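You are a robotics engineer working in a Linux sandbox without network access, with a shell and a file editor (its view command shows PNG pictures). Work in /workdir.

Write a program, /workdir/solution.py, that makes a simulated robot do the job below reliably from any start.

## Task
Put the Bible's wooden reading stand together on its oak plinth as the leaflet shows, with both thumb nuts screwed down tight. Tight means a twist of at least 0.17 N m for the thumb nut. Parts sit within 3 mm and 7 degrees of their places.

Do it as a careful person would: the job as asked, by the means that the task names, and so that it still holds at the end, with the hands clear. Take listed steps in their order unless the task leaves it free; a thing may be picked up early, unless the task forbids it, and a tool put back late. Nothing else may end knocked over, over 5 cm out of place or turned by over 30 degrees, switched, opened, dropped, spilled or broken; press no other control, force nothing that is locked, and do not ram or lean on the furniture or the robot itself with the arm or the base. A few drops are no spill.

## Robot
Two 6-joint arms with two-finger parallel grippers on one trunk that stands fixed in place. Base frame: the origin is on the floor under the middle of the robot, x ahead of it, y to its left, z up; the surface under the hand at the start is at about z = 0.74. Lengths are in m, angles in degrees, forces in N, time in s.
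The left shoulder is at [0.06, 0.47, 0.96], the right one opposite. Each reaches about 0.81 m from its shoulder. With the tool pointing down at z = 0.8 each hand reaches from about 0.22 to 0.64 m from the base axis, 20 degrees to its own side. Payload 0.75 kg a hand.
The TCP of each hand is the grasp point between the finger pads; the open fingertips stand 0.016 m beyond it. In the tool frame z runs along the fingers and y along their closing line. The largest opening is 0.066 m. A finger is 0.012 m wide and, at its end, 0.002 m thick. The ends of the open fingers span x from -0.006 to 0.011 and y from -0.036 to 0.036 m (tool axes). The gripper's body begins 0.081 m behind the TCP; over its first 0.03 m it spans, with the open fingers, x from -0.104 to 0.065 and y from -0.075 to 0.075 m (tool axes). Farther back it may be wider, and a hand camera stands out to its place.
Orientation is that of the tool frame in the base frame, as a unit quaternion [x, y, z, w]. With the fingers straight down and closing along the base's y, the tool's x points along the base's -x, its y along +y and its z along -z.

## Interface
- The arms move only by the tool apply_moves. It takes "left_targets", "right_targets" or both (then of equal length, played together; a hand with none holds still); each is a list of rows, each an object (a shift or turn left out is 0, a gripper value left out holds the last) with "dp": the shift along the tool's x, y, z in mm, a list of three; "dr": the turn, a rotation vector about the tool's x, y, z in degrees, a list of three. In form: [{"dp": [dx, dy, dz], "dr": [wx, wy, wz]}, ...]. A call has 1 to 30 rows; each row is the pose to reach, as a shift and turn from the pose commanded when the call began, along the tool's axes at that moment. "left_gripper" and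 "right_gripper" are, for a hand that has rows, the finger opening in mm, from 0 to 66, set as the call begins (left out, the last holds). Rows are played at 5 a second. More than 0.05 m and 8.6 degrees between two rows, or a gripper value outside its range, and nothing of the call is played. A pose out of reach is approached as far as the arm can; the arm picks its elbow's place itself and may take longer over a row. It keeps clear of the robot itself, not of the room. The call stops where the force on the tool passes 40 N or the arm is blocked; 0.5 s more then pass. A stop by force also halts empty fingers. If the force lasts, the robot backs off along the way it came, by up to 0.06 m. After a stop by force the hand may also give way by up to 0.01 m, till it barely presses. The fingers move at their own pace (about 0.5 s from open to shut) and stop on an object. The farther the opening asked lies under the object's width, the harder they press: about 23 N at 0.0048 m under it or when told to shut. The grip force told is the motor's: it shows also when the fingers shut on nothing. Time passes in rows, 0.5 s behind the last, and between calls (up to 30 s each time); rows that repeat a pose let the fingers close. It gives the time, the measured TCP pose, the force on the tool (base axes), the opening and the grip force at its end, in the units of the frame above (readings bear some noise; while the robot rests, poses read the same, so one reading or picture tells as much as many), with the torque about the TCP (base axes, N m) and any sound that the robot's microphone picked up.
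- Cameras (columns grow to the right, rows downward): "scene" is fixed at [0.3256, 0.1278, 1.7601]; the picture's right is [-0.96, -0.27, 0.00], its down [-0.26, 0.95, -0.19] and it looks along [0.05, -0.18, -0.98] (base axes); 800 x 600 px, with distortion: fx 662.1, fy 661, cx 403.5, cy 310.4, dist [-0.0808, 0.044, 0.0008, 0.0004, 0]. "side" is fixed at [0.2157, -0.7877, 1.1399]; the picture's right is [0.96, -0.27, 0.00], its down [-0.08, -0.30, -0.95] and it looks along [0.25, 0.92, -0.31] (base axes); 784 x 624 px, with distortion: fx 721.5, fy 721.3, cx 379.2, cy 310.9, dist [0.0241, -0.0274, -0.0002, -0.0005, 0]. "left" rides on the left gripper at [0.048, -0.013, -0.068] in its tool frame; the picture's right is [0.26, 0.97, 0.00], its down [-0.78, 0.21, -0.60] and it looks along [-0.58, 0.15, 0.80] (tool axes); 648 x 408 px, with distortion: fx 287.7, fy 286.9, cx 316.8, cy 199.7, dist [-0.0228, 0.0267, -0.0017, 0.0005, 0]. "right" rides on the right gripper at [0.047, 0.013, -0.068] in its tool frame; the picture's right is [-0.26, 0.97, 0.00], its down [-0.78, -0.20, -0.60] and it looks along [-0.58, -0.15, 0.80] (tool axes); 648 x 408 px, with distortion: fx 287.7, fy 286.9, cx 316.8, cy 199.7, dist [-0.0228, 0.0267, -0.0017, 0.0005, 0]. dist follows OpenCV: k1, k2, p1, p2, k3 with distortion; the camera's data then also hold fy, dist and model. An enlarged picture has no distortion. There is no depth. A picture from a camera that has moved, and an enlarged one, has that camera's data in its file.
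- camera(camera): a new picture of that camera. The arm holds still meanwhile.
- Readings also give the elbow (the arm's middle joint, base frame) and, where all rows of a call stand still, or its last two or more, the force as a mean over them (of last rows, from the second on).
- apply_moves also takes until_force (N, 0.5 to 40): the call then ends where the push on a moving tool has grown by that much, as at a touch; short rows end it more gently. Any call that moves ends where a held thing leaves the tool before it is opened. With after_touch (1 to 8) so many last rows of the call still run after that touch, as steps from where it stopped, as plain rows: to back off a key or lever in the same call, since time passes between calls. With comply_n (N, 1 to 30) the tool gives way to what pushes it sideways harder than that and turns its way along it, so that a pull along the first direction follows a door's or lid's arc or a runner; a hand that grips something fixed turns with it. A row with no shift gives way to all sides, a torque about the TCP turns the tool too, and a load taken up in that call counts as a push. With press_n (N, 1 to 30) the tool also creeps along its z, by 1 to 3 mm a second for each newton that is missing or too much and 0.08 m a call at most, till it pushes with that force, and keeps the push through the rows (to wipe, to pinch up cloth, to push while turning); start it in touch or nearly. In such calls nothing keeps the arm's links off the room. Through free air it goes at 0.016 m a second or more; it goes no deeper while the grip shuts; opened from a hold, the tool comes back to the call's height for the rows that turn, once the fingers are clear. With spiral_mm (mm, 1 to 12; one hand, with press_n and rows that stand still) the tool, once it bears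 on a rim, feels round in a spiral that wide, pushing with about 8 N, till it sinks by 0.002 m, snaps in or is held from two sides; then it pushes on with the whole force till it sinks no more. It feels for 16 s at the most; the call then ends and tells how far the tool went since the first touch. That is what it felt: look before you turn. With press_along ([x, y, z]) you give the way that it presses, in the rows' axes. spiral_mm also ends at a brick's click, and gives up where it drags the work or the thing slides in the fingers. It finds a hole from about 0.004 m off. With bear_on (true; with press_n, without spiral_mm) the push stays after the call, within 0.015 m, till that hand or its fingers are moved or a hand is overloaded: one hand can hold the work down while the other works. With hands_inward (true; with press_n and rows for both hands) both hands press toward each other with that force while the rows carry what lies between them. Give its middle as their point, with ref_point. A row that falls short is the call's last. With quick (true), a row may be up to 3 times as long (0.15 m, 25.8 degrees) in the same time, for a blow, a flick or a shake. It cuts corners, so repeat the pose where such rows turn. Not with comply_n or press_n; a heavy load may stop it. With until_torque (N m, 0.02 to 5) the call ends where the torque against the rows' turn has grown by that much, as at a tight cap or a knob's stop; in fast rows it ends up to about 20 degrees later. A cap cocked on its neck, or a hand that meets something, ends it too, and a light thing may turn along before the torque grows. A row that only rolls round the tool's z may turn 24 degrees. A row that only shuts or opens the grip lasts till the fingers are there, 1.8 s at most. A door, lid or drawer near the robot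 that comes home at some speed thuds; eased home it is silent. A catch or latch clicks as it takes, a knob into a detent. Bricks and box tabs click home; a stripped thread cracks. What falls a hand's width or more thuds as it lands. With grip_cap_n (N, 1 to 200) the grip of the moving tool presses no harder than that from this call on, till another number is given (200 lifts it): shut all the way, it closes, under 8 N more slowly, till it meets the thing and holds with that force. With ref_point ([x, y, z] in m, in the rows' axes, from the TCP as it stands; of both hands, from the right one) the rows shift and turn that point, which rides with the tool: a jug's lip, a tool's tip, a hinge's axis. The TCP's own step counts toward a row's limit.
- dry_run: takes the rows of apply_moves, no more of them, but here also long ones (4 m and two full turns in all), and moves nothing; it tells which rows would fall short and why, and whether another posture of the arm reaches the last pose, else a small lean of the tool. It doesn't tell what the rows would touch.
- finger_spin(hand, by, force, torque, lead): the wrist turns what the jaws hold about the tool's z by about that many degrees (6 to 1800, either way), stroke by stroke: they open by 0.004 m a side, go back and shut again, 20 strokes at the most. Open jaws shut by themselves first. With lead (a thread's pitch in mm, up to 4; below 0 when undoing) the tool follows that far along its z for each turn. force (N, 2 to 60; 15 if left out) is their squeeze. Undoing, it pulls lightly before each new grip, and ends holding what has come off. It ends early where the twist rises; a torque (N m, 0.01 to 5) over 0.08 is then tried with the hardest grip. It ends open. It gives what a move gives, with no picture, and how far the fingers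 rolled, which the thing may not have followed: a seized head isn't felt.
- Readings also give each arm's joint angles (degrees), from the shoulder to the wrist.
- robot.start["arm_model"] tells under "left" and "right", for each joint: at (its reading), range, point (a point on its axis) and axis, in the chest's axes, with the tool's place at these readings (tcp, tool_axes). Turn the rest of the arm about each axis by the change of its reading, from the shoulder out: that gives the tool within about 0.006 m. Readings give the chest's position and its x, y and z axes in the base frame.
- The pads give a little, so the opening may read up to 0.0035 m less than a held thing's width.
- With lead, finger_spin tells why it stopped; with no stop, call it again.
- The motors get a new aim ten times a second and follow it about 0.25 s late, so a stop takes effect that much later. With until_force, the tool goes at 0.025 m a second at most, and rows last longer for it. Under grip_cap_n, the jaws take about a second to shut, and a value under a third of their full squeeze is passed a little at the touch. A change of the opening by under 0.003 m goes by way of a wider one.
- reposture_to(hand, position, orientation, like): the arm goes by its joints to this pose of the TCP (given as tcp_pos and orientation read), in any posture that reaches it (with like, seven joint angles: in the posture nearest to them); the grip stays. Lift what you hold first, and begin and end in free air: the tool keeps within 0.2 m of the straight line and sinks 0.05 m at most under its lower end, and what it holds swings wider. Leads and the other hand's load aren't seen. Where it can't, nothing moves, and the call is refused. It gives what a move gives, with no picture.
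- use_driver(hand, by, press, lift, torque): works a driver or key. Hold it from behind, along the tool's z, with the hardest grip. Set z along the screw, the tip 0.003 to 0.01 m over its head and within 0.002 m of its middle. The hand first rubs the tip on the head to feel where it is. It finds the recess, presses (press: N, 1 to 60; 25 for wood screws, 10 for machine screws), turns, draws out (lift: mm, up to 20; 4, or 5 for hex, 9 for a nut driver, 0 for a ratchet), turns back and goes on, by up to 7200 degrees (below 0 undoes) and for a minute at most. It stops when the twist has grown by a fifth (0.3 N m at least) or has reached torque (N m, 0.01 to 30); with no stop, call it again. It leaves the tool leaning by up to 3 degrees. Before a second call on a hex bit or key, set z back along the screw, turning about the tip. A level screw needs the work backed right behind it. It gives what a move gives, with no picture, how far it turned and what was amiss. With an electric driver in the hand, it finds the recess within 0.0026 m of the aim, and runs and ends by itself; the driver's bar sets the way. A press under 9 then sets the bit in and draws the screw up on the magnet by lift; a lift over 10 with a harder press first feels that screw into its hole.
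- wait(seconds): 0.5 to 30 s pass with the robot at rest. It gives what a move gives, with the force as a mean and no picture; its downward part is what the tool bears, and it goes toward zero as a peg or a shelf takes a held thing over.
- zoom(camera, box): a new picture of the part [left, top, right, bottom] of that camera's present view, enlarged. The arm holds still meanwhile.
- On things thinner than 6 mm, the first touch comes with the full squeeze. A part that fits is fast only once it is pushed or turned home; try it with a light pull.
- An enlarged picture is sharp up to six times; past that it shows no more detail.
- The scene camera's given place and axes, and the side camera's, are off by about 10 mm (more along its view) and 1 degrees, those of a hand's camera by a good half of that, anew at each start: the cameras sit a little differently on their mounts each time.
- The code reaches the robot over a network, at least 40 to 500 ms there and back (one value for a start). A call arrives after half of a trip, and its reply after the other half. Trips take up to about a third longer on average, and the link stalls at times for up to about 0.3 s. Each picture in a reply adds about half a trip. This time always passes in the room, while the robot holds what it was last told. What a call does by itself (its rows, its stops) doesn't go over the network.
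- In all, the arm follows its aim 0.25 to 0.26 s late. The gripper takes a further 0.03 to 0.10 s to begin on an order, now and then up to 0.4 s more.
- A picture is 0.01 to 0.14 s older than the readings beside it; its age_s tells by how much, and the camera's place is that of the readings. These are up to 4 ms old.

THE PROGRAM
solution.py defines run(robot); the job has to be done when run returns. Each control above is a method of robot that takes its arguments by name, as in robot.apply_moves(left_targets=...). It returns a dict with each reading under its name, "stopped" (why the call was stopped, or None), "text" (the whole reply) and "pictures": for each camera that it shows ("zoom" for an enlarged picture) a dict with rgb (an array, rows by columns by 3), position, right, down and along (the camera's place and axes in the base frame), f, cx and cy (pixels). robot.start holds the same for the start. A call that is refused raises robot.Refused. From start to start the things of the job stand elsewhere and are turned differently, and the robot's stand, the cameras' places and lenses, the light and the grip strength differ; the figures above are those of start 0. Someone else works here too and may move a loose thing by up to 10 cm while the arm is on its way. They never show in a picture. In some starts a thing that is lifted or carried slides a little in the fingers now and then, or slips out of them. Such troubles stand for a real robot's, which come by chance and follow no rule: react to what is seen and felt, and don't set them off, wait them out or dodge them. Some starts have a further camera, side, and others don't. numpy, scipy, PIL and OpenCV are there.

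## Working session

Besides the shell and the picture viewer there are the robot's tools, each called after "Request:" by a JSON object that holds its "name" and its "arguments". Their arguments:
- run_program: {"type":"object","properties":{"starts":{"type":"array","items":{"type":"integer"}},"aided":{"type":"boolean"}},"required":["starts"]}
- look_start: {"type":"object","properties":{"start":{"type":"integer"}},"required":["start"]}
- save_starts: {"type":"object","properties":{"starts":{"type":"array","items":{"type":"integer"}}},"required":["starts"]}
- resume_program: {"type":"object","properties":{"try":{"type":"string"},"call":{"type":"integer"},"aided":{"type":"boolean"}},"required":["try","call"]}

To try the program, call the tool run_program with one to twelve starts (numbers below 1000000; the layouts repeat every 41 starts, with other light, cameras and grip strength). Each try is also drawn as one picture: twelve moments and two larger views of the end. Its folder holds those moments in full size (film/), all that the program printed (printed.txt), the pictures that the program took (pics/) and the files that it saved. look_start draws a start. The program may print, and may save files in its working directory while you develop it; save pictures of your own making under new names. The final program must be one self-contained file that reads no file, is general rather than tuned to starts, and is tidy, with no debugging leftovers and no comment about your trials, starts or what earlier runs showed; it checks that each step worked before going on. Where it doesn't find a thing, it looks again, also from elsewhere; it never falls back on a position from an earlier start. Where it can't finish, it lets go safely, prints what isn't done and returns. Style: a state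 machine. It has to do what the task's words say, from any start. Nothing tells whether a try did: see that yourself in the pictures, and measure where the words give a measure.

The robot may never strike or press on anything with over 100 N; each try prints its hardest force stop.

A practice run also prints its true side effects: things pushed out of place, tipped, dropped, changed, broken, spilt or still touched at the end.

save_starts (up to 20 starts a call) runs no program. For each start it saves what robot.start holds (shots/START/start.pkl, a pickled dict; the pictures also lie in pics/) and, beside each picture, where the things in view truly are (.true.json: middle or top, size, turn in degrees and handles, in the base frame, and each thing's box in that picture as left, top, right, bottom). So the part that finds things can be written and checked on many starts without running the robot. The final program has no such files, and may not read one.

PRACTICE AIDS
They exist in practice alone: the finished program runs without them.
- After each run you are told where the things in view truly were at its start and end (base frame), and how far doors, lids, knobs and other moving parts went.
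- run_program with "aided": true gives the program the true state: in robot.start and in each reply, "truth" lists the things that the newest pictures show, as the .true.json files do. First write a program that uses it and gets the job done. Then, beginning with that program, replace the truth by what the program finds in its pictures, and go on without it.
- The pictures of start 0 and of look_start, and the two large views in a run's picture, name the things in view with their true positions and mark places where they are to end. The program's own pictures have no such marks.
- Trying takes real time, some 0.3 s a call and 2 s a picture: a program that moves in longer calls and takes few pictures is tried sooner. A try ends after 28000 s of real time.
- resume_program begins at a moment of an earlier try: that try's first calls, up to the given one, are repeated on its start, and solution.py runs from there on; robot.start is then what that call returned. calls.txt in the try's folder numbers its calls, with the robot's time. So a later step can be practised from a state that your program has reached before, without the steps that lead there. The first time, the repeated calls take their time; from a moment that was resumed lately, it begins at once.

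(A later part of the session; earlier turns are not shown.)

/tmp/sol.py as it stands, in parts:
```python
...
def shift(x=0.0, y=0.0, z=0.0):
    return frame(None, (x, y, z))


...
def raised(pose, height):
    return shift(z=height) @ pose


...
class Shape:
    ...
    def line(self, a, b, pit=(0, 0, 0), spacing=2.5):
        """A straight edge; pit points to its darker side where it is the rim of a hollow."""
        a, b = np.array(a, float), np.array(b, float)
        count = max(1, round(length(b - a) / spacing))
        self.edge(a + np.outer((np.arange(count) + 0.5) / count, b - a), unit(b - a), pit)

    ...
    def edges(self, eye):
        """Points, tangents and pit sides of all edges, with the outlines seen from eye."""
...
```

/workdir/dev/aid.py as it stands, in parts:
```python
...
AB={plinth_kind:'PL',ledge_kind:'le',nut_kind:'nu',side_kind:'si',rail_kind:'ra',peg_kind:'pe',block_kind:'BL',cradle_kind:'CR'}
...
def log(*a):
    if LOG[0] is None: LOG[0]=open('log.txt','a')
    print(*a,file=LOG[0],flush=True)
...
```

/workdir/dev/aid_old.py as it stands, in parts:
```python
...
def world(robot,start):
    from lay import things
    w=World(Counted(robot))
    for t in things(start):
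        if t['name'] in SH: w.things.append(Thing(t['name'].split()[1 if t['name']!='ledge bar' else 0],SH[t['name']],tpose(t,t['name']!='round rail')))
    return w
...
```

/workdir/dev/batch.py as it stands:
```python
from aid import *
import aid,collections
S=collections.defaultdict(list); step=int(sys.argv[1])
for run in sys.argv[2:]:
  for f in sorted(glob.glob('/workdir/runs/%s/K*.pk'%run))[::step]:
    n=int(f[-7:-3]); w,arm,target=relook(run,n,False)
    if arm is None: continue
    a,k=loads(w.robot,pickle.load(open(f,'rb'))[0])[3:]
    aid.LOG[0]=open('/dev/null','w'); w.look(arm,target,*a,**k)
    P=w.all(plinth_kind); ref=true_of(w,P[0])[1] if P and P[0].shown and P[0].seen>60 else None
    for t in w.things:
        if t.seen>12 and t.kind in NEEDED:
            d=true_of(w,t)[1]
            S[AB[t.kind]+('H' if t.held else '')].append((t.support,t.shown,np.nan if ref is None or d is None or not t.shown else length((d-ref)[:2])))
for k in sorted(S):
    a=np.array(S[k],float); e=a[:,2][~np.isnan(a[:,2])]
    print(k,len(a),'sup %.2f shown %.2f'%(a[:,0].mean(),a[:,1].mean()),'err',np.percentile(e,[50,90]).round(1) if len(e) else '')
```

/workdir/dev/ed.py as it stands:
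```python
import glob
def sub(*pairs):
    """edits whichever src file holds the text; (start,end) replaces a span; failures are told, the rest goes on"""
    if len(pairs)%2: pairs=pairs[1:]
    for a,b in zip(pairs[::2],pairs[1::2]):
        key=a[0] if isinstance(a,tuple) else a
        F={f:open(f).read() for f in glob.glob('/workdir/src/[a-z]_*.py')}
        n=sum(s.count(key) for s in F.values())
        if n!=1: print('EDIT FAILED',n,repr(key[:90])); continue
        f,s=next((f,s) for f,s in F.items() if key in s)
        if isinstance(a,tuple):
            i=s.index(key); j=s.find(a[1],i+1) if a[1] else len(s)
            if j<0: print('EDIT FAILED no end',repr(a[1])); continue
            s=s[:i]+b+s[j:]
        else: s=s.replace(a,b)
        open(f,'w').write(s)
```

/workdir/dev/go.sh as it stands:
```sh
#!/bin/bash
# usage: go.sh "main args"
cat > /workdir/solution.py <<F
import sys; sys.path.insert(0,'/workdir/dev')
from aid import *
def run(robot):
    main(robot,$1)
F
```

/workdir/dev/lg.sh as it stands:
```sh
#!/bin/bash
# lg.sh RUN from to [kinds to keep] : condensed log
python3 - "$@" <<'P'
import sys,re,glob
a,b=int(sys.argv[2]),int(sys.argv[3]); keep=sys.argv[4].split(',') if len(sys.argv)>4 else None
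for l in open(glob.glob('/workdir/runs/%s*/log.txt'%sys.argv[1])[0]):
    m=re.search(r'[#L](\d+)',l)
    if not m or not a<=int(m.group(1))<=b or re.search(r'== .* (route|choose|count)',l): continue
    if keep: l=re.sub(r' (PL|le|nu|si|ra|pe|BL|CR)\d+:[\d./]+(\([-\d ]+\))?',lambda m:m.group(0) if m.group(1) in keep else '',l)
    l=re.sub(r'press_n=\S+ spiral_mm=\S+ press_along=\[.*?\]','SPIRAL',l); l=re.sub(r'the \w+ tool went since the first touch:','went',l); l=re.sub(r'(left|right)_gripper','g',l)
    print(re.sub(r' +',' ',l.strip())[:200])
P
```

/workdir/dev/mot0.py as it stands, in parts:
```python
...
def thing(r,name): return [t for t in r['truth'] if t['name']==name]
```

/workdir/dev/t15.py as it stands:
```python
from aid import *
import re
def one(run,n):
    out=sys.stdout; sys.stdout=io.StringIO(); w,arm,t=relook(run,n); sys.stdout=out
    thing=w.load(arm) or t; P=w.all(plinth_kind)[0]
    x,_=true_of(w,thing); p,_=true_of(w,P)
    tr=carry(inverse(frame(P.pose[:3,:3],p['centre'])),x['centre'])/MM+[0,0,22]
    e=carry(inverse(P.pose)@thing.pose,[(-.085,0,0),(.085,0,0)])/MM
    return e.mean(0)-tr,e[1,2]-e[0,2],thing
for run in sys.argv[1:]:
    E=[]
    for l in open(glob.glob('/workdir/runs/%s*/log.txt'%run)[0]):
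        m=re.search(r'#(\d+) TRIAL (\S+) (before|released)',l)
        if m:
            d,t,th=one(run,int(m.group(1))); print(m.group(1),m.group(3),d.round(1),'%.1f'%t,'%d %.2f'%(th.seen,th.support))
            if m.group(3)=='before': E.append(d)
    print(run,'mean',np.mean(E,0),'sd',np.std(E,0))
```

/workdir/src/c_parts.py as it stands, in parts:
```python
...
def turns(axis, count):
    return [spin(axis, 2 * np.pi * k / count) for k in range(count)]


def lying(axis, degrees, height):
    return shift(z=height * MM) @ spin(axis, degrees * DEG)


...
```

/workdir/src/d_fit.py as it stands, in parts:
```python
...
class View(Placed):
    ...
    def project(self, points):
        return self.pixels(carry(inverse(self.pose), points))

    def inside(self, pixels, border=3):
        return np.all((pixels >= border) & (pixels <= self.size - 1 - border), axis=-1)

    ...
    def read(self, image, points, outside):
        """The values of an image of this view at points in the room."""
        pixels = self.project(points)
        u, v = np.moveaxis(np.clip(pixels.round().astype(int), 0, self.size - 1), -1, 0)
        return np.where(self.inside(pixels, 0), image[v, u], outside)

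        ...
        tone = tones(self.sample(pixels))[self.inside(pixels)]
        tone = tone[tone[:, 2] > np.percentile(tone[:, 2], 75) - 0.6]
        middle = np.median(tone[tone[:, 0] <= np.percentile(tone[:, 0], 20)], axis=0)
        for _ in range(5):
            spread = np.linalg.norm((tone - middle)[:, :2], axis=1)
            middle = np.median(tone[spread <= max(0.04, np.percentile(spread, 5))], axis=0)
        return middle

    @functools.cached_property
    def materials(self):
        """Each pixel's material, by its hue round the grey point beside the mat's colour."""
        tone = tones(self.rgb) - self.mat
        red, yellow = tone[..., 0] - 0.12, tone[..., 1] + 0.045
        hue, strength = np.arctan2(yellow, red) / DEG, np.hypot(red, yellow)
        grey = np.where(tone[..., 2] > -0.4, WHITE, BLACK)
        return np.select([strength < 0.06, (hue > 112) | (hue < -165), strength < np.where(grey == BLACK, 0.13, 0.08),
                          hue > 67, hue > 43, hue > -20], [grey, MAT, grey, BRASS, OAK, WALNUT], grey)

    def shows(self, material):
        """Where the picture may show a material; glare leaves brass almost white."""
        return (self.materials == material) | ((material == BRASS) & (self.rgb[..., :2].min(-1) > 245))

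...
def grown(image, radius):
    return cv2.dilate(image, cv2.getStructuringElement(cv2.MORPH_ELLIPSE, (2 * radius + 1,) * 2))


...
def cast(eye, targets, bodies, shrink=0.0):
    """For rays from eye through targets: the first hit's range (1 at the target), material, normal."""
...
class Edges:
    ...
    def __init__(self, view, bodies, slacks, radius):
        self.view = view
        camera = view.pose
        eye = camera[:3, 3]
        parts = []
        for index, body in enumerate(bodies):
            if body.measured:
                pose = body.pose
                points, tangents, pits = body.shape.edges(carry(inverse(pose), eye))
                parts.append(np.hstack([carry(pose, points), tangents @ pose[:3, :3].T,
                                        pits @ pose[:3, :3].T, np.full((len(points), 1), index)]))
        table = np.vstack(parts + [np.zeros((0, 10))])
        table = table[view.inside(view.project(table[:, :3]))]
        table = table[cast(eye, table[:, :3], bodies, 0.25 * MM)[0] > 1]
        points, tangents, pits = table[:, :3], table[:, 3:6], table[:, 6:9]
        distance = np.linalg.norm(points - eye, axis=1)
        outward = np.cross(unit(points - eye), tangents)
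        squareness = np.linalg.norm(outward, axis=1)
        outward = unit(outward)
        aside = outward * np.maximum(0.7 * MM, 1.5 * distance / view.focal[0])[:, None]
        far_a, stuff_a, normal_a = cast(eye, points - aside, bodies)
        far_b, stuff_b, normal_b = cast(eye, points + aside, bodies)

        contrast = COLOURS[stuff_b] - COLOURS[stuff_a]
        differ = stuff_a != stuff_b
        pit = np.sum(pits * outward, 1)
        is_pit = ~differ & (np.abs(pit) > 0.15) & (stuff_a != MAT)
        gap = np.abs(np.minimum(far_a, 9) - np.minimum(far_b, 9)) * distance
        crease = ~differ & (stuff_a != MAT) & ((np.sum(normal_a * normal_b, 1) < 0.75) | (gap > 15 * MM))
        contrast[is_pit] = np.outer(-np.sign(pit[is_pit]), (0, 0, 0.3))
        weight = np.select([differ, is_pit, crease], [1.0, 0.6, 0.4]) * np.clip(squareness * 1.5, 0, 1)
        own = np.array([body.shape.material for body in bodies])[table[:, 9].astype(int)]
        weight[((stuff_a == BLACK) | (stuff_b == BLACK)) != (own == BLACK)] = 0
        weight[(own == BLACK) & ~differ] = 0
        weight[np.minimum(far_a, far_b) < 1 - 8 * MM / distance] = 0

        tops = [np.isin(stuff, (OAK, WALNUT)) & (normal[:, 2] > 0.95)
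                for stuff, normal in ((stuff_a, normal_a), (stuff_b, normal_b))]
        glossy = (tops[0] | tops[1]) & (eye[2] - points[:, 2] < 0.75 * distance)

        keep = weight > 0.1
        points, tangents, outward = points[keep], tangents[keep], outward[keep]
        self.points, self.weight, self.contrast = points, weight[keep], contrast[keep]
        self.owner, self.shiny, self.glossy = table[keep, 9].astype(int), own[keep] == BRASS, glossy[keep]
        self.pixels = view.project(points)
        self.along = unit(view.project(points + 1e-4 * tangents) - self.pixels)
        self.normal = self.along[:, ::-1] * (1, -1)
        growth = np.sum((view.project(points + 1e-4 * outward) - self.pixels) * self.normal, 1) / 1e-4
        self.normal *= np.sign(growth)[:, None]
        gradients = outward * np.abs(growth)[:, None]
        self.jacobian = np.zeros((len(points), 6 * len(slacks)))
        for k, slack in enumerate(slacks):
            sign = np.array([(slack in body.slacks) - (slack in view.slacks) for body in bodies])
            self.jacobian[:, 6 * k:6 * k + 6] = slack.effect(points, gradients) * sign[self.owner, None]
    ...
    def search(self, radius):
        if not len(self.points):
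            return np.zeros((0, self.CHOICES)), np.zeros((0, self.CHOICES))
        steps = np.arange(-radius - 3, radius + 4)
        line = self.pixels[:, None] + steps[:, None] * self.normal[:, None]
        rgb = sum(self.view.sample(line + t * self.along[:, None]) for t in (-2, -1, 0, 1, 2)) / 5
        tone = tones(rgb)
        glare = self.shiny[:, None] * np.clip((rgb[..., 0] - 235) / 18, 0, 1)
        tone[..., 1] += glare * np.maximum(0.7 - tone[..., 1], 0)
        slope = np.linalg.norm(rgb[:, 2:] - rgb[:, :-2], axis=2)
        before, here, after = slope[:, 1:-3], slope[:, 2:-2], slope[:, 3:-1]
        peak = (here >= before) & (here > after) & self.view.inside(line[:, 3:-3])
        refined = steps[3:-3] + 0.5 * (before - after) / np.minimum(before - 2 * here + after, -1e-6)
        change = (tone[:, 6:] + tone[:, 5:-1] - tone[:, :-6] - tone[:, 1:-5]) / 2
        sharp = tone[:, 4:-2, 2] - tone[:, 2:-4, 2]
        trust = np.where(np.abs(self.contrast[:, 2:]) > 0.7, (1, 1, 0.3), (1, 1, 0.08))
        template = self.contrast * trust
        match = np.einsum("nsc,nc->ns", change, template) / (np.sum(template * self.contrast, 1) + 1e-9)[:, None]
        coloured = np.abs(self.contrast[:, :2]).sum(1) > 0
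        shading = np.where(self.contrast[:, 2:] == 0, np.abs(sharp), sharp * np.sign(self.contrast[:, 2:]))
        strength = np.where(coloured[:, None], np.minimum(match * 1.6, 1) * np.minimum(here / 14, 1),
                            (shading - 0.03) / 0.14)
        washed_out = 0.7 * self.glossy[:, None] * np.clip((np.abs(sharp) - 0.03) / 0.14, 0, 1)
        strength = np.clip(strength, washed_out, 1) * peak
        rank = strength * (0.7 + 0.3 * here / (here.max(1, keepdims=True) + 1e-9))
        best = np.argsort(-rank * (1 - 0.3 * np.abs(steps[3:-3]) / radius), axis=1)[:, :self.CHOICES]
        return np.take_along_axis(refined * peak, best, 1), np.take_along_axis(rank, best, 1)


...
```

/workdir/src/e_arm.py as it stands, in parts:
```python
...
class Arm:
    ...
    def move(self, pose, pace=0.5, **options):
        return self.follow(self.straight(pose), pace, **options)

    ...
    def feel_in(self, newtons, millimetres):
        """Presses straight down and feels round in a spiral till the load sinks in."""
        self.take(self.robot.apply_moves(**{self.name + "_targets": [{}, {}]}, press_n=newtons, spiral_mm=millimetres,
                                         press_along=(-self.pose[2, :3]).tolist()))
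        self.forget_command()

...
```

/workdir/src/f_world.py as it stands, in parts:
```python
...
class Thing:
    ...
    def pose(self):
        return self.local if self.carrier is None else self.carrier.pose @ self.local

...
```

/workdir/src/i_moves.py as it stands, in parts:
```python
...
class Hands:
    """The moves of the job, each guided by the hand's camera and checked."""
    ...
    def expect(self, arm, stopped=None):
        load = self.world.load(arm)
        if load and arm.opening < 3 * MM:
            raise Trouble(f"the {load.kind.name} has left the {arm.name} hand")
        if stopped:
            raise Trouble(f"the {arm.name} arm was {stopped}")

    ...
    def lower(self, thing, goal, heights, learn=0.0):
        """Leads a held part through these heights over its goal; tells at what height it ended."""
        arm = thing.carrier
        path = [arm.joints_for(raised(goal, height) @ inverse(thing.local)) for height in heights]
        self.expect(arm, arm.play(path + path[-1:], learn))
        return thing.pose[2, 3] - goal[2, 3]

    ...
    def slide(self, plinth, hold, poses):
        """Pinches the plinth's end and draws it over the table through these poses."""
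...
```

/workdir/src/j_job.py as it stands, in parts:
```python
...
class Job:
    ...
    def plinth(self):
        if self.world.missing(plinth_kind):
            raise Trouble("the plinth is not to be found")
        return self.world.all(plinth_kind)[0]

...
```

```bash
cd /workdir/dev; sed -i "s#runs/%s\*/log.txt'%run#runs/%s/log.txt'%run#" t15.py; sed -i "s#glob.glob('/workdir/runs/%s\*/K%04d.pk'%(run,n))\[0\]#sorted(glob.glob('/workdir/runs/%s*/K%04d.pk'%(run,n)))[0]#" aid.py; sed -i "s#open(glob.glob('/workdir/runs/%s\*/log.txt'%sys.argv\[1\])\[0\])#open(sorted(glob.glob('/workdir/runs/%s*/log.txt'%sys.argv[1]),key=lambda f:len(f))[0])#" lg.sh
(./py t15.py 034_start3 2>&1 | tail -1; ./py batch.py 5 034_start3 032_start37 > /tmp/b0a.txt) & ./py batch.py 5 034_start35 032_start2 >/tmp/b0b.txt; wait; cat /tmp/b0a.txt /tmp/b0b.txt
cat > /tmp/e.py <<'P'
from ed import sub
sub('''        table = np.vstack(parts + [np.zeros((0, 10))])
        table = table[view.inside(view.project(table[:, :3]))]
''','''        arms = [body for body in bodies if body.shape.material == BLACK and not body.measured]
        things = [body for body in bodies if body not in arms]
        table = np.vstack(parts + [np.zeros((0, 10))])
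        table = table[view.inside(view.project(table[:, :3]))]
''',
'''table = table[cast(eye, table[:, :3], bodies, 0.25 * MM)[0] > 1]''','''table = table[cast(eye, table[:, :3], things, 0.25 * MM)[0] > 1]''',
'''        far_a, stuff_a, normal_a = cast(eye, points - aside, bodies)
        far_b, stuff_b, normal_b = cast(eye, points + aside, bodies)
''','''        far_a, stuff_a, normal_a = cast(eye, points - aside, things)
        far_b, stuff_b, normal_b = cast(eye, points + aside, things)
        by_arm = ((cast(eye, points - aside, arms)[0] < far_a) | (cast(eye, points + aside, arms)[0] < far_b))
''',
'''        weight[((stuff_a == BLACK) | (stuff_b == BLACK)) != (own == BLACK)] = 0
''','''        weight[((stuff_a == BLACK) | (stuff_b == BLACK)) != (own == BLACK)] = 0
        if arms:
            weight[by_arm & view.read(view.greys, points, True)] = 0
''',
'''        self.pixels = view.project(points)
''','''        self.by_arm = by_arm[keep]  # where the arm's rough outline leaves open whether the edge shows
        self.pixels = view.project(points)
''',
'''        strength = np.clip(strength, washed_out, 1) * peak
''','''        strength = np.clip(strength, washed_out, 1) * peak
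        if self.by_arm.any():
            strength[self.by_arm] *= ~self.view.at(self.view.greys, line[self.by_arm, 3:-3], True)
''',
'''        pixels = self.project(points)
        u, v = np.moveaxis''','''        return self.at(image, self.project(points), outside)

    def at(self, image, pixels, outside):
        u, v = np.moveaxis''',
'''    def shows(self, material):''','''    @functools.cached_property
    def greys(self):
        """Where the picture has no colour, as on the robot itself, with a small border."""
        return grown(cv2.medianBlur((self.materials >= WHITE).astype(np.uint8), 3), 2) > 0

    def shows(self, material):''',
'''    for index, body in enumerate(bodies):
        mine = owners == index
''','''    sure = ~np.concatenate([edges.by_arm for edges in found])
    for index, body in enumerate(bodies):
        mine = sure & (owners == index)
''')
P
./py /tmp/e.py; ./py t15.py 034_start3 > /tmp/a.txt & ./py t15.py 034_start35; wait; cat /tmp/a.txt
```

```text
034_start3 mean [-0.63   0.534 -1.332] sd [1.774 0.543 0.663]
PL 41 sup 0.80 shown 1.00 err [0. 0.]
le 34 sup 0.77 shown 1.00 err [1.  1.2]
leH 4 sup 0.75 shown 1.00 err [2.7 3.8]
nu 48 sup 0.83 shown 0.94 err [0.6 2. ]
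nuH 2 sup 0.84 shown 1.00 err [5.5 9.5]
pe 19 sup 0.90 shown 1.00 err [2.  4.2]
peH 1 sup 0.85 shown 1.00 err 
ra 65 sup 0.72 shown 0.92 err [1.4 2.7]
raH 16 sup 0.74 shown 1.00 err [1.1 2.3]
si 40 sup 0.79 shown 1.00 err [1.2 1.6]
siH 6 sup 0.78 shown 1.00 err [1. 2.]
PL 38 sup 0.83 shown 1.00 err [0. 0.]
le 31 sup 0.81 shown 0.97 err [0.6 1.8]
leH 4 sup 0.81 shown 1.00 err [1. 3.]
nu 24 sup 0.83 shown 0.96 err [0.6 2.3]
nuH 3 sup 0.89 shown 1.00 err [0.9 0.9]
pe 7 sup 0.88 shown 1.00 err [1.7 3.3]
peH 2 sup 0.86 shown 1.00 err [1. 1.]
ra 52 sup 0.68 shown 0.90 err [1.  6.4]
raH 17 sup 0.80 shown 1.00 err [2.1 5. ]
si 32 sup 0.80 shown 1.00 err [0.7 1.9]
siH 8 sup 0.82 shown 1.00 err [0.9 1.2]
295 before [-0.1  1.  -1.5] 0.0 122 0.65
309 before [ 0.5  0.4 -1.1] -2.3 129 0.64
323 before [ 0.3  0.9 -0.9] -0.5 123 0.71
337 released [ 0.2  0.4 -1.3] 1.2 205 0.63
348 before [ 0.5  0.4 -1.5] 2.3 118 0.60
401 before [-1.3  0.3 -2.5] 1.3 40 0.75
416 before [-0.7  1.  -1.4] 3.0 38 0.77
429 before [-0.9  1.1 -2.2] -1.4 40 0.75
444 released [-0.4  0.9 -2.8] 2.3 154 0.65
456 before [-0.7  0.7 -2. ] -0.6 39 0.75
524 before [-0.7  1.1 -0.2] 0.5 27 0.74
537 before [-0.4  0.6 -0.2] -2.6 27 0.71
550 before [-0.5  1.2 -0.5] -3.2 27 0.74
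565 before [-1.3  1.3 -1.1] -3.9 27 0.74
578 before [-0.8  0.8 -1.5] -4.4 27 0.75
590 before [-0.3  1.1 -1.1] -5.2 27 0.76
607 released [-0.3  1.1 -4.2] 4.4 175 0.75
618 before [-0.3  0.4 -0.3] -2.7 24 0.72
632 before [-0.8  1.2 -0.5] -4.0 23 0.69
645 before [-0.3  1.  -1.3] -5.5 24 0.69
659 released [-1.1  0.8 -4.6] 4.8 158 0.79
034_start35 mean [-0.454  0.849 -1.165] sd [0.514 0.318 0.667]
277 before [ 0.4 -0.4 -0.2] 0.2 155 0.74
290 before [ 0.7 -0.1 -0.7] 0.7 150 0.81
304 before [ 0.6 -0.2 -0.4] 0.5 156 0.76
318 released [ 0.6  0.7 -2. ] 1.0 255 0.74
329 before [ 0.8 -0.2 -0.5] -1.4 154 0.74
383 before [ 1.  -0.1 -1.2] 0.7 156 0.87
396 before [ 1.3  0.8 -1.5] 1.1 156 0.79
412 before [ 1.9  0.4 -2. ] 0.4 156 0.88
427 released [ 2.   0.7 -2.5] 0.9 293 0.74
439 before [ 2.   0.9 -1.5] -1.9 154 0.85
491 before [ 1.6  0.8 -2. ] 2.3 45 0.77
504 before [ 1.1  0.2 -1.4] 3.6 46 0.80
517 before [ 1.2  0.2 -0.7] 3.7 45 0.77
533 before [ 1.5  0.2 -1.2] 5.8 45 0.77
545 before [ 0.8  0.8 -1. ] 5.2 44 0.72
560 before [ 0.8  0.1 -0.8] 4.5 43 0.73
576 released [ 0.9  0.8 -1.4] 0.3 211 0.79
587 before [ 0.5  0.7 -0.6] -1.3 43 0.75
601 before [ 1.   0.4 -1.1] -1.2 43 0.70
613 before [ 0.7  0.5 -1.2] -0.9 43 0.73
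628 released [ 0.8  0.8 -1.3] 0.4 193 0.78
034_start3 mean [ 1.052  0.3   -1.066] sd [0.467 0.399 0.507]
```

```bash
cd /workdir/dev; cat rl.py; ./py rl.py 034_start35 607 659; 
```

```text
from aid import *
ims=[]
for n in sys.argv[2:]:
    w,arm,t=relook(sys.argv[1],int(n))
    for s in w.sights: ims.append(cv2.resize(tint(*s,S=1.2),(780,491)))
cv2.imwrite('/tmp/m.png',grid(ims,2))
  L607 r ok 1.6s PL237:0.76/0.9(-0 3 0) BL172:0.91/0.9 CR125:0.77/1.0 si144:0.82/1.0(-0 3 -0) si45:0.79/1.0(1 2 -2) le260:0.73/0.8(-1 3 -1) ra177:0.60/0.8(1 4 -1) ra175:0.75/0.8(1 3 -4) ra288:0.67/0.7(-0 3 -1)
  L659 r ok 1.1s PL228:0.75/0.9(-0 3 0) BL160:0.91/0.9 CR121:0.80/1.0 si143:0.81/1.0(1 3 -0) si46:0.81/1.0(1 2 -2) le258:0.73/0.8(-1 3 -2) ra167:0.62/0.8(-0 3 -1) ra158:0.79/0.8(1 4 -5) ra287:0.67/0.8(-0 3 -1)
```

View /tmp/m.png

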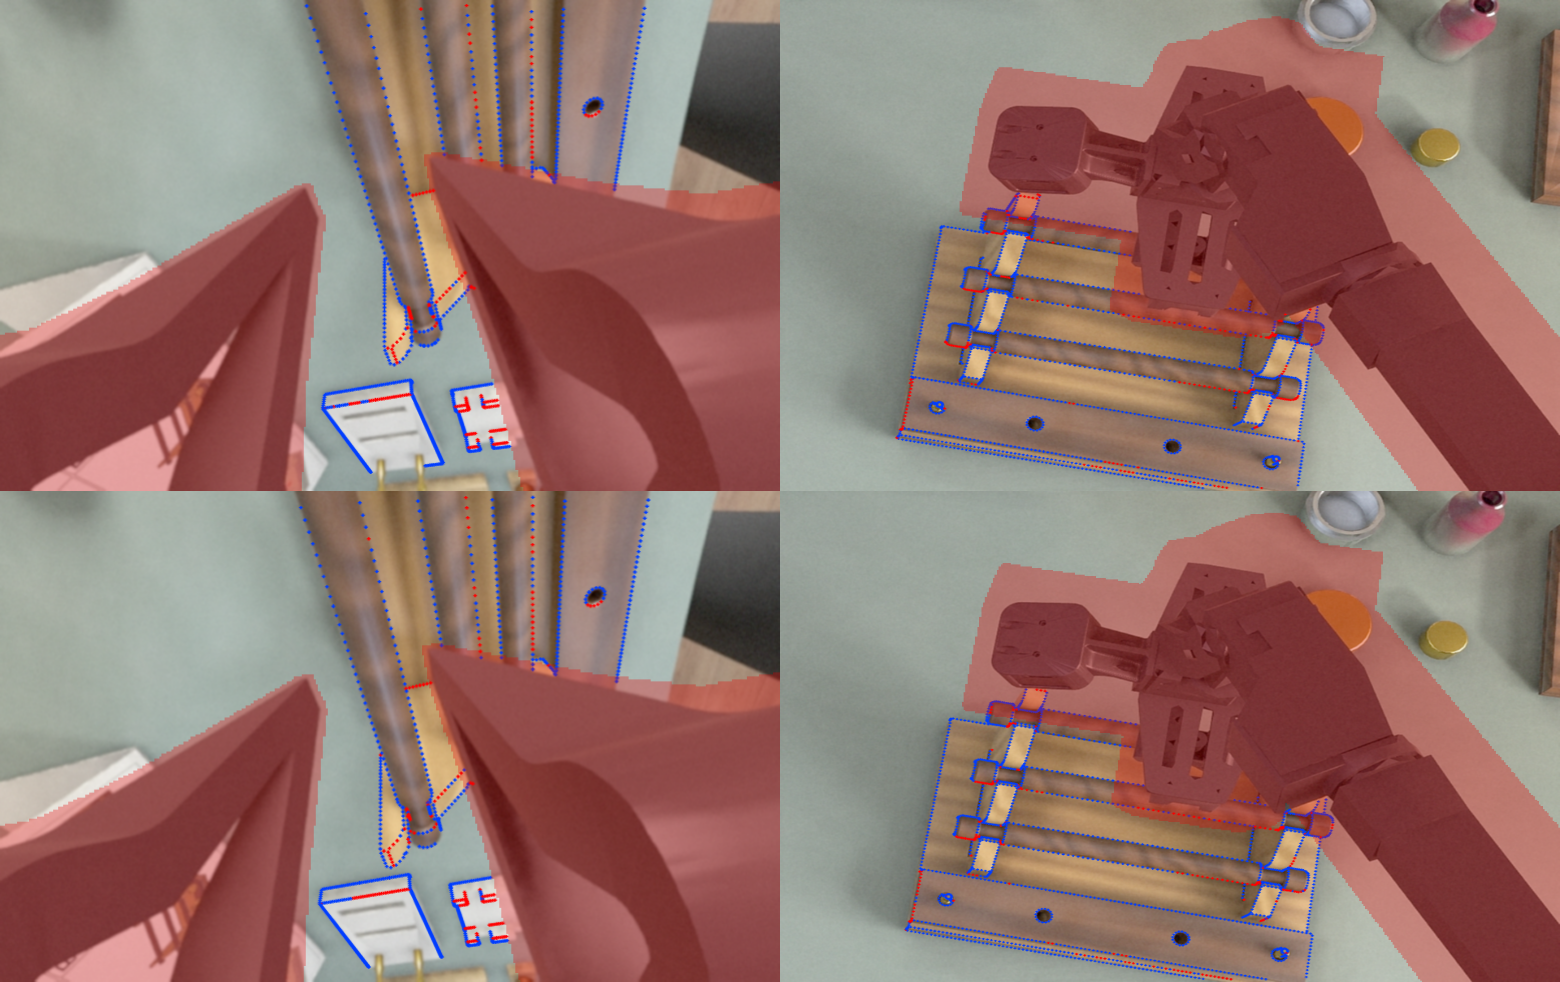

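```bash
cd /workdir/dev; cat > /tmp/e.py <<'P'
from ed import sub
sub('end = [(77, 8), (79, 5), (91.5, 5), (93.5, 8), (104, 8), (106, 6.5)]','end = [(77, 7.85), (79, 5), (91.5, 5), (93.5, 7.85), (104, 7.85), (106, 6.5)]')
P
./py /tmp/e.py; (./py t15.py 034_start3 > /tmp/a.txt;  ./py batch.py 5 034_start3 032_start37 > /tmp/b1a.txt) & ./py t15.py 034_start35 | grep -v before;  ./py batch.py 5 034_start35 032_start2 >/tmp/b1b.txt; wait; grep -v before /tmp/a.txt; paste /tmp/b0a.txt /tmp/b1a.txt;  paste /tmp/b0b.txt /tmp/b1b.txt
```

```text
337 released [ 0.1  0.3 -0.6] 0.7 204 0.64
444 released [-0.6  0.6 -1.5] 0.5 154 0.65
607 released [-0.4  1.1 -2.1] 1.0 171 0.75
659 released [-1.2  0.6 -3. ] 2.1 156 0.78
034_start35 mean [-0.512  0.61  -0.379] sd [0.466 0.31  0.516]
318 released [ 0.2  0.6 -1.3] 0.5 261 0.73
427 released [ 1.5  0.5 -1.7] 0.5 296 0.75
576 released [ 0.8  0.7 -1.2] 0.3 214 0.81
628 released [ 0.7  0.7 -1.1] 0.4 197 0.80
034_start3 mean [ 0.852  0.123 -0.565] sd [0.524 0.412 0.542]
PL 41 sup 0.80 shown 1.00 err [0. 0.]	PL 42 sup 0.80 shown 1.00 err [0. 0.]
le 34 sup 0.77 shown 1.00 err [1.  1.2]	le 34 sup 0.77 shown 1.00 err [1.  1.3]
leH 4 sup 0.75 shown 1.00 err [2.7 3.8]	leH 4 sup 0.75 shown 1.00 err [2.8 4. ]
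nu 48 sup 0.83 shown 0.94 err [0.6 2. ]	nu 48 sup 0.83 shown 0.94 err [0.6 2.1]
nuH 2 sup 0.84 shown 1.00 err [5.5 9.5]	nuH 2 sup 0.84 shown 1.00 err [5.8 9.7]
pe 19 sup 0.90 shown 1.00 err [2.  4.2]	pe 19 sup 0.90 shown 1.00 err [2.3 4.3]
peH 1 sup 0.85 shown 1.00 err 	peH 1 sup 0.86 shown 1.00 err 
ra 65 sup 0.72 shown 0.92 err [1.4 2.7]	ra 65 sup 0.73 shown 0.94 err [1.2 2.6]
raH 16 sup 0.74 shown 1.00 err [1.1 2.3]	raH 16 sup 0.73 shown 1.00 err [0.9 1.5]
si 40 sup 0.79 shown 1.00 err [1.2 1.6]	si 40 sup 0.79 shown 1.00 err [1.2 1.7]
siH 6 sup 0.78 shown 1.00 err [1. 2.]	siH 6 sup 0.77 shown 1.00 err [1.4 2.3]
PL 38 sup 0.83 shown 1.00 err [0. 0.]	PL 38 sup 0.83 shown 1.00 err [0. 0.]
le 31 sup 0.81 shown 0.97 err [0.6 1.8]	le 31 sup 0.81 shown 0.97 err [0.6 1.5]
leH 4 sup 0.81 shown 1.00 err [1. 3.]	leH 4 sup 0.81 shown 1.00 err [1.  2.6]
nu 24 sup 0.83 shown 0.96 err [0.6 2.3]	nu 24 sup 0.83 shown 0.96 err [0.6 2.2]
nuH 3 sup 0.89 shown 1.00 err [0.9 0.9]	nuH 3 sup 0.88 shown 1.00 err [1. 1.]
pe 7 sup 0.88 shown 1.00 err [1.7 3.3]	pe 7 sup 0.88 shown 1.00 err [0.8 1.3]
peH 2 sup 0.86 shown 1.00 err [1. 1.]	peH 2 sup 0.84 shown 1.00 err [0.6 0.6]
ra 52 sup 0.68 shown 0.90 err [1.  6.4]	ra 52 sup 0.68 shown 0.90 err [0.9 6. ]
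raH 17 sup 0.80 shown 1.00 err [2.1 5. ]	raH 17 sup 0.79 shown 1.00 err [1.  1.3]
si 32 sup 0.80 shown 1.00 err [0.7 1.9]	si 32 sup 0.80 shown 1.00 err [0.7 1.3]
siH 8 sup 0.82 shown 1.00 err [0.9 1.2]	siH 8 sup 0.82 shown 1.00 err [0.8 1.3]
```

```bash
cd /workdir/dev; cat > /tmp/e.py <<'P'
from ed import sub
sub(('''        for aside in np.array([(0, 0), (0, 0), (1.2, 0)''','''            self.move(arm, raised(plinth.pose @ seat, entry + 0.009)'''),
'''        asides = [(2.5, 0), (-2.5, 0)] if thing.kind is rail_kind else [(1.2, 0), (-0.6, 1), (-0.6, -1)]
        for aside in np.array([(0, 0), (0, 0), *asides]) * MM:
''',
'''            goal = shift(*aside) @ plinth.pose @ seat
''','''            goal = plinth.pose @ shift(*aside) @ seat
''',
('''    def sink(self, thing, goal):''','''    def slide(self, plinth'''),
'''    def sink(self, thing, goal):
        """Lowers a part from just over its seat; tells whether it went in.

        Where it lands on the rim, it is felt in. Not so a rail, as the loose sides would only sway along.
        """
        kind = thing.kind
        for top in np.arange(kind.entry + 2 * MM, 0, -7 * MM):
            bottom = max(top - 7 * MM, -2.5 * MM)
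            height = self.lower(thing, goal, np.linspace(top, bottom, 4)[1:])
            if kind is rail_kind and height > bottom + 6.5 * MM:
                return False
            if kind not in (nut_kind, rail_kind) and height > max(bottom + 3 * MM, kind.home):
                self.lower(thing, goal, [height - MM])
                thing.carrier.feel_in(7, 3.5)
                self.expect(thing.carrier)
                return thing.pose[2, 3] - goal[2, 3] < kind.home
        return self.lower(thing, goal, (-3 * MM, -4.5 * MM)) < kind.home

''',
'''entry=0,
                 seen_from_above''','''entry=0, home=4.8,
                 seen_from_above''',
'''        self.seen_from_above = seen_from_above  #''','''        self.home = home * MM  # how near to its place it has to sink to count as being in
        self.seen_from_above = seen_from_above  #''',
'turns(EZ, 12), entry=4.5,','turns(EZ, 12), entry=4.5, home=2.2,',
'[lying(EX, 0, 8)], entry=20,','[lying(EX, 0, 8)], entry=20, home=3,')
P
./py /tmp/e.py; cat >> aid.py <<'P'
_sink=Hands.sink
def sink(self,thing,goal):
    a=(thing.pose-goal)[:3,3]/MM; r=_sink(self,thing,goal); log('  SINK #%d'%self.world.robot.n,AB[thing.kind],r,a.round(1),((thing.pose-goal)[:3,3]/MM).round(1)); return r
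Hands.sink=sink
P
./go.sh "until=lambda j,n:n=='search' and j.troubles>4"
```

```text
(no output)
```

Request:
{"name": "run_program", "arguments": {"starts": [4,5,11,14], "aided": true}}

```text
start 4: the program ran to its end; ended at 1112 s after 709 calls; force stops 1, the hardest at 40 N; side effects: none; picture: runs/035_start4/film.png
truly, at the start (base frame, m): oak plinth middle [0.563, -0.25, 0.762], turned 92.0 degrees; notched side middle [0.601, 0.041, 0.816], turned -93.0 degrees; page peg middle [0.576, 0.108, 0.775], turned -93.0 degrees; notched side middle [0.597, -0.019, 0.816], turned -93.0 degrees; page peg middle [0.632, 0.104, 0.775], turned -93.0 degrees; round rail middle [0.311, 0.067, 0.748], turned 98.0 degrees; round rail middle [0.413, 0.106, 0.76], turned -93.0 degrees; round rail middle [0.461, 0.103, 0.76], turned -93.0 degrees; ledge bar middle [0.423, -0.215, 0.747], turned -89.0 degrees; thumb nut middle [0.368, -0.072, 0.747], turned 28.0 degrees; thumb nut middle [0.363, -0.196, 0.747], turned 3.0 degrees; rail cradle middle [0.413, 0.106, 0.75], turned -93.0 degrees; tin lid middle [0.615, -0.44, 0.749], turned 90.0 degrees; bronze altar middle [0.353, 0.309, 0.758], turned -97.0 degrees; flask cap middle [0.615, -0.515, 0.748], turned 90.0 degrees; wash basin middle [0.427, 0.309, 0.757], turned -90.0 degrees
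truly, at the end (base frame, m): oak plinth middle [0.458, -0.3, 0.762], turned 88.0 degrees; notched side middle [0.434, -0.384, 0.817], turned 88.0 degrees; page peg middle [0.515, -0.344, 0.79], turned 0.0 degrees; notched side middle [0.441, -0.214, 0.817], turned 87.0 degrees; page peg middle [0.518, -0.26, 0.79], turned 179.0 degrees; round rail middle [0.399, -0.297, 0.863], turned -92.0 degrees; round rail middle [0.433, -0.298, 0.829], turned -92.0 degrees; round rail middle [0.467, -0.301, 0.795], turned -92.0 degrees; ledge bar middle [0.516, -0.302, 0.766], turned 88.0 degrees; thumb nut middle [0.52, -0.201, 0.78], turned -94.0 degrees; thumb nut middle [0.512, -0.404, 0.78], turned -76.0 degrees; basin foot middle [0.39, 0.375, 0.754], turned -90.0 degrees; tabernacle base middle [0.545, 0.537, 0.749], turned -90.0 degrees; bronze altar middle [0.353, 0.309, 0.758], turned -97.0 degrees; wash basin middle [0.427, 0.309, 0.757], turned -90.0 degrees; basin rest middle [0.427, 0.309, 0.747], turned -90.0 degrees
The thumb nut is tight at 0.37 N m.
The thumb nut is tight at 0.32 N m.
#510 hand_over: Trouble: the right arm was stopped in row 2 (right hand): the force on the tool passed its limit at 40 N (the readings are from after the stop); the commanded pose is now the measured one
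The reading stand is together.

start 5: the program ran to its end; ended at 1416 s after 756 calls; force stops 0; side effects: none; picture: runs/035_start5/film.png
truly, at the start (base frame, m): oak plinth middle [0.494, -0.103, 0.762], turned 90.0 degrees; notched side middle [0.538, 0.168, 0.816], turned -104.0 degrees; page peg middle [0.525, 0.238, 0.775], turned -104.0 degrees; notched side middle [0.523, 0.11, 0.816], turned -104.0 degrees; page peg middle [0.58, 0.225, 0.775], turned -104.0 degrees; round rail middle [0.332, -0.055, 0.748], turned -95.0 degrees; round rail middle [0.354, 0.184, 0.76], turned -87.0 degrees; round rail middle [0.402, 0.186, 0.76], turned -87.0 degrees; ledge bar middle [0.375, -0.11, 0.747], turned -88.0 degrees; thumb nut middle [0.274, -0.247, 0.747], turned 41.0 degrees; thumb nut middle [0.281, -0.167, 0.747], turned -130.0 degrees; rail cradle middle [0.354, 0.184, 0.75], turned -87.0 degrees; pillar middle [0.454, 0.359, 0.786], turned -90.0 degrees; wash basin middle [0.377, 0.359, 0.757], turned -90.0 degrees; pillar middle [0.498, 0.359, 0.786], turned -90.0 degrees; basin rest middle [0.377, 0.359, 0.747], turned -90.0 degrees
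truly, at the end (base frame, m): oak plinth middle [0.392, -0.219, 0.762], turned 86.0 degrees; notched side middle [0.377, -0.133, 0.817], turned 86.0 degrees; page peg middle [0.479, -0.251, 0.746], turned -178.0 degrees; notched side middle [0.366, -0.302, 0.817], turned 86.0 degrees; page peg middle [0.446, -0.264, 0.79], turned 135.0 degrees; round rail middle [0.401, -0.219, 0.795], turned -94.0 degrees; round rail middle [0.367, -0.217, 0.829], turned -94.0 degrees; round rail middle [0.333, -0.214, 0.863], turned 86.0 degrees; ledge bar middle [0.449, -0.222, 0.766], turned 86.0 degrees; thumb nut middle [0.443, -0.325, 0.78], turned -160.0 degrees; thumb nut middle [0.457, -0.121, 0.78], turned 64.0 degrees; bread table middle [0.34, 0.56, 0.758], turned -94.0 degrees; lampstand middle [0.34, 0.49, 0.767], turned -84.0 degrees; basin foot middle [0.34, 0.425, 0.754], turned -90.0 degrees; tabernacle base middle [0.495, 0.587, 0.749], turned -90.0 degrees; bronze altar middle [0.303, 0.359, 0.758], turned -97.0 degrees
#39 approach: Trouble: the right camera does not show the ledge bar where it should be
The thumb nut is tight at 0.33 N m.
The thumb nut is tight at 0.35 N m.
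#727 insert: Trouble: the right camera does not show the page peg where it should be
#735 route: Trouble: no hand can get at the page peg
#742 route: Trouble: no hand can get at the page peg
#749 route: Trouble: no hand can get at the page peg
#756 route: Trouble: no hand can get at the page peg
HALT == #756 1387s/1353s search pe

start 11: the program ran to its end; ended at 1091 s after 741 calls; force stops 0; side effects: none; picture: runs/035_start11/film.png
truly, at the start (base frame, m): oak plinth middle [0.63, -0.077, 0.762], turned -81.0 degrees; notched side middle [0.624, 0.215, 0.816], turned -88.0 degrees; page peg middle [0.592, 0.279, 0.775], turned -88.0 degrees; notched side middle [0.626, 0.155, 0.816], turned -88.0 degrees; page peg middle [0.648, 0.281, 0.775], turned -88.0 degrees; round rail middle [0.421, 0.195, 0.76], turned -87.0 degrees; round rail middle [0.469, 0.197, 0.76], turned -87.0 degrees; round rail middle [0.517, 0.199, 0.76], turned -87.0 degrees; ledge bar middle [0.45, -0.108, 0.747], turned -82.0 degrees; thumb nut middle [0.352, 0.176, 0.747], turned -53.0 degrees; thumb nut middle [0.374, -0.193, 0.747], turned -92.0 degrees; rail cradle middle [0.469, 0.197, 0.75], turned -87.0 degrees; bronze altar middle [0.403, 0.409, 0.758], turned -97.0 degrees; wash basin middle [0.477, 0.409, 0.757], turned -90.0 degrees; basin rest middle [0.477, 0.409, 0.747], turned -90.0 degrees; pillar middle [0.554, 0.409, 0.786], turned -90.0 degrees
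truly, at the end (base frame, m): oak plinth middle [0.492, -0.343, 0.762], turned -81.0 degrees; notched side middle [0.525, -0.424, 0.817], turned -81.0 degrees; page peg middle [0.429, -0.311, 0.79], turned 99.0 degrees; notched side middle [0.499, -0.256, 0.817], turned -81.0 degrees; page peg middle [0.442, -0.394, 0.79], turned 129.0 degrees; round rail middle [0.551, -0.335, 0.863], turned -81.0 degrees; round rail middle [0.483, -0.344, 0.795], turned 99.0 degrees; round rail middle [0.518, -0.34, 0.829], turned 99.0 degrees; ledge bar middle [0.435, -0.353, 0.766], turned -81.0 degrees; thumb nut middle [0.45, -0.453, 0.78], turned -57.0 degrees; thumb nut middle [0.419, -0.251, 0.78], turned -173.0 degrees; lampstand middle [0.44, 0.54, 0.767], turned -84.0 degrees; bread table middle [0.44, 0.61, 0.758], turned -94.0 degrees; basin foot middle [0.44, 0.475, 0.754], turned -90.0 degrees; bronze altar middle [0.403, 0.409, 0.758], turned -97.0 degrees; wash basin middle [0.477, 0.409, 0.757], turned -90.0 degrees
The thumb nut is tight at 0.32 N m.
The thumb nut is tight at 0.31 N m.
The reading stand is together.

start 14: the program ran to its end; ended at 619 s after 305 calls; force stops 1, the hardest at 40 N; side effects: st ledge is still touched; picture: runs/035_start14/film.png
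truly, at the start (base frame, m): oak plinth middle [0.535, -0.274, 0.762], turned 90.0 degrees; notched side middle [0.536, 0.056, 0.816], turned -80.0 degrees; page peg middle [0.496, 0.115, 0.775], turned -80.0 degrees; notched side middle [0.546, -0.003, 0.816], turned -80.0 degrees; page peg middle [0.551, 0.125, 0.775], turned -80.0 degrees; round rail middle [0.274, 0.024, 0.748], turned 90.0 degrees; round rail middle [0.306, -0.347, 0.748], turned 113.0 degrees; round rail middle [0.421, 0.023, 0.76], turned -90.0 degrees; ledge bar middle [0.383, -0.295, 0.747], turned -100.0 degrees; thumb nut middle [0.364, -0.119, 0.747], turned -10.0 degrees; thumb nut middle [0.252, 0.0, 0.747], turned 143.0 degrees; bread table middle [0.34, 0.46, 0.758], turned -94.0 degrees; tabernacle base middle [0.495, 0.487, 0.749], turned -90.0 degrees; lampstand middle [0.34, 0.39, 0.767], turned -84.0 degrees; basin foot middle [0.34, 0.325, 0.754], turned -90.0 degrees; tin lid middle [0.565, -0.49, 0.749], turned 90.0 degrees
truly, at the end (base frame, m): oak plinth middle [0.47, -0.298, 0.762], turned 95.0 degrees; notched side middle [0.536, 0.056, 0.816], turned -80.0 degrees; page peg middle [0.496, 0.115, 0.775], turned -80.0 degrees; notched side middle [0.546, -0.003, 0.816], turned -80.0 degrees; page peg middle [0.551, 0.125, 0.775], turned -80.0 degrees; round rail middle [0.274, 0.024, 0.748], turned 90.0 degrees; round rail middle [0.306, -0.347, 0.748], turned 113.0 degrees; round rail middle [0.421, 0.023, 0.76], turned -90.0 degrees; ledge bar middle [0.532, -0.28, 0.818], turned -87.0 degrees; thumb nut middle [0.364, -0.119, 0.747], turned -10.0 degrees; thumb nut middle [0.252, 0.0, 0.747], turned 143.0 degrees; tin lid middle [0.565, -0.49, 0.749], turned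 90.0 degrees; bread tin middle [0.655, -0.49, 0.755], turned -90.0 degrees; footed plate middle [0.732, -0.453, 0.756], turned -90.0 degrees; flask cap middle [0.565, -0.565, 0.748], turned 90.0 degrees; bread table middle [0.34, 0.46, 0.758], turned -94.0 degrees
#127 pick: Trouble: the right hand has not got the ledge bar
#267 insert: Trouble: the ledge bar does not go into its place
#280 route: Trouble: there is no way on for the ledge bar
#291 route: Trouble: there is no way on for the ledge bar
#302 route: Trouble: there is no way on for the ledge bar
HALT == #305 618s/782s search le
```

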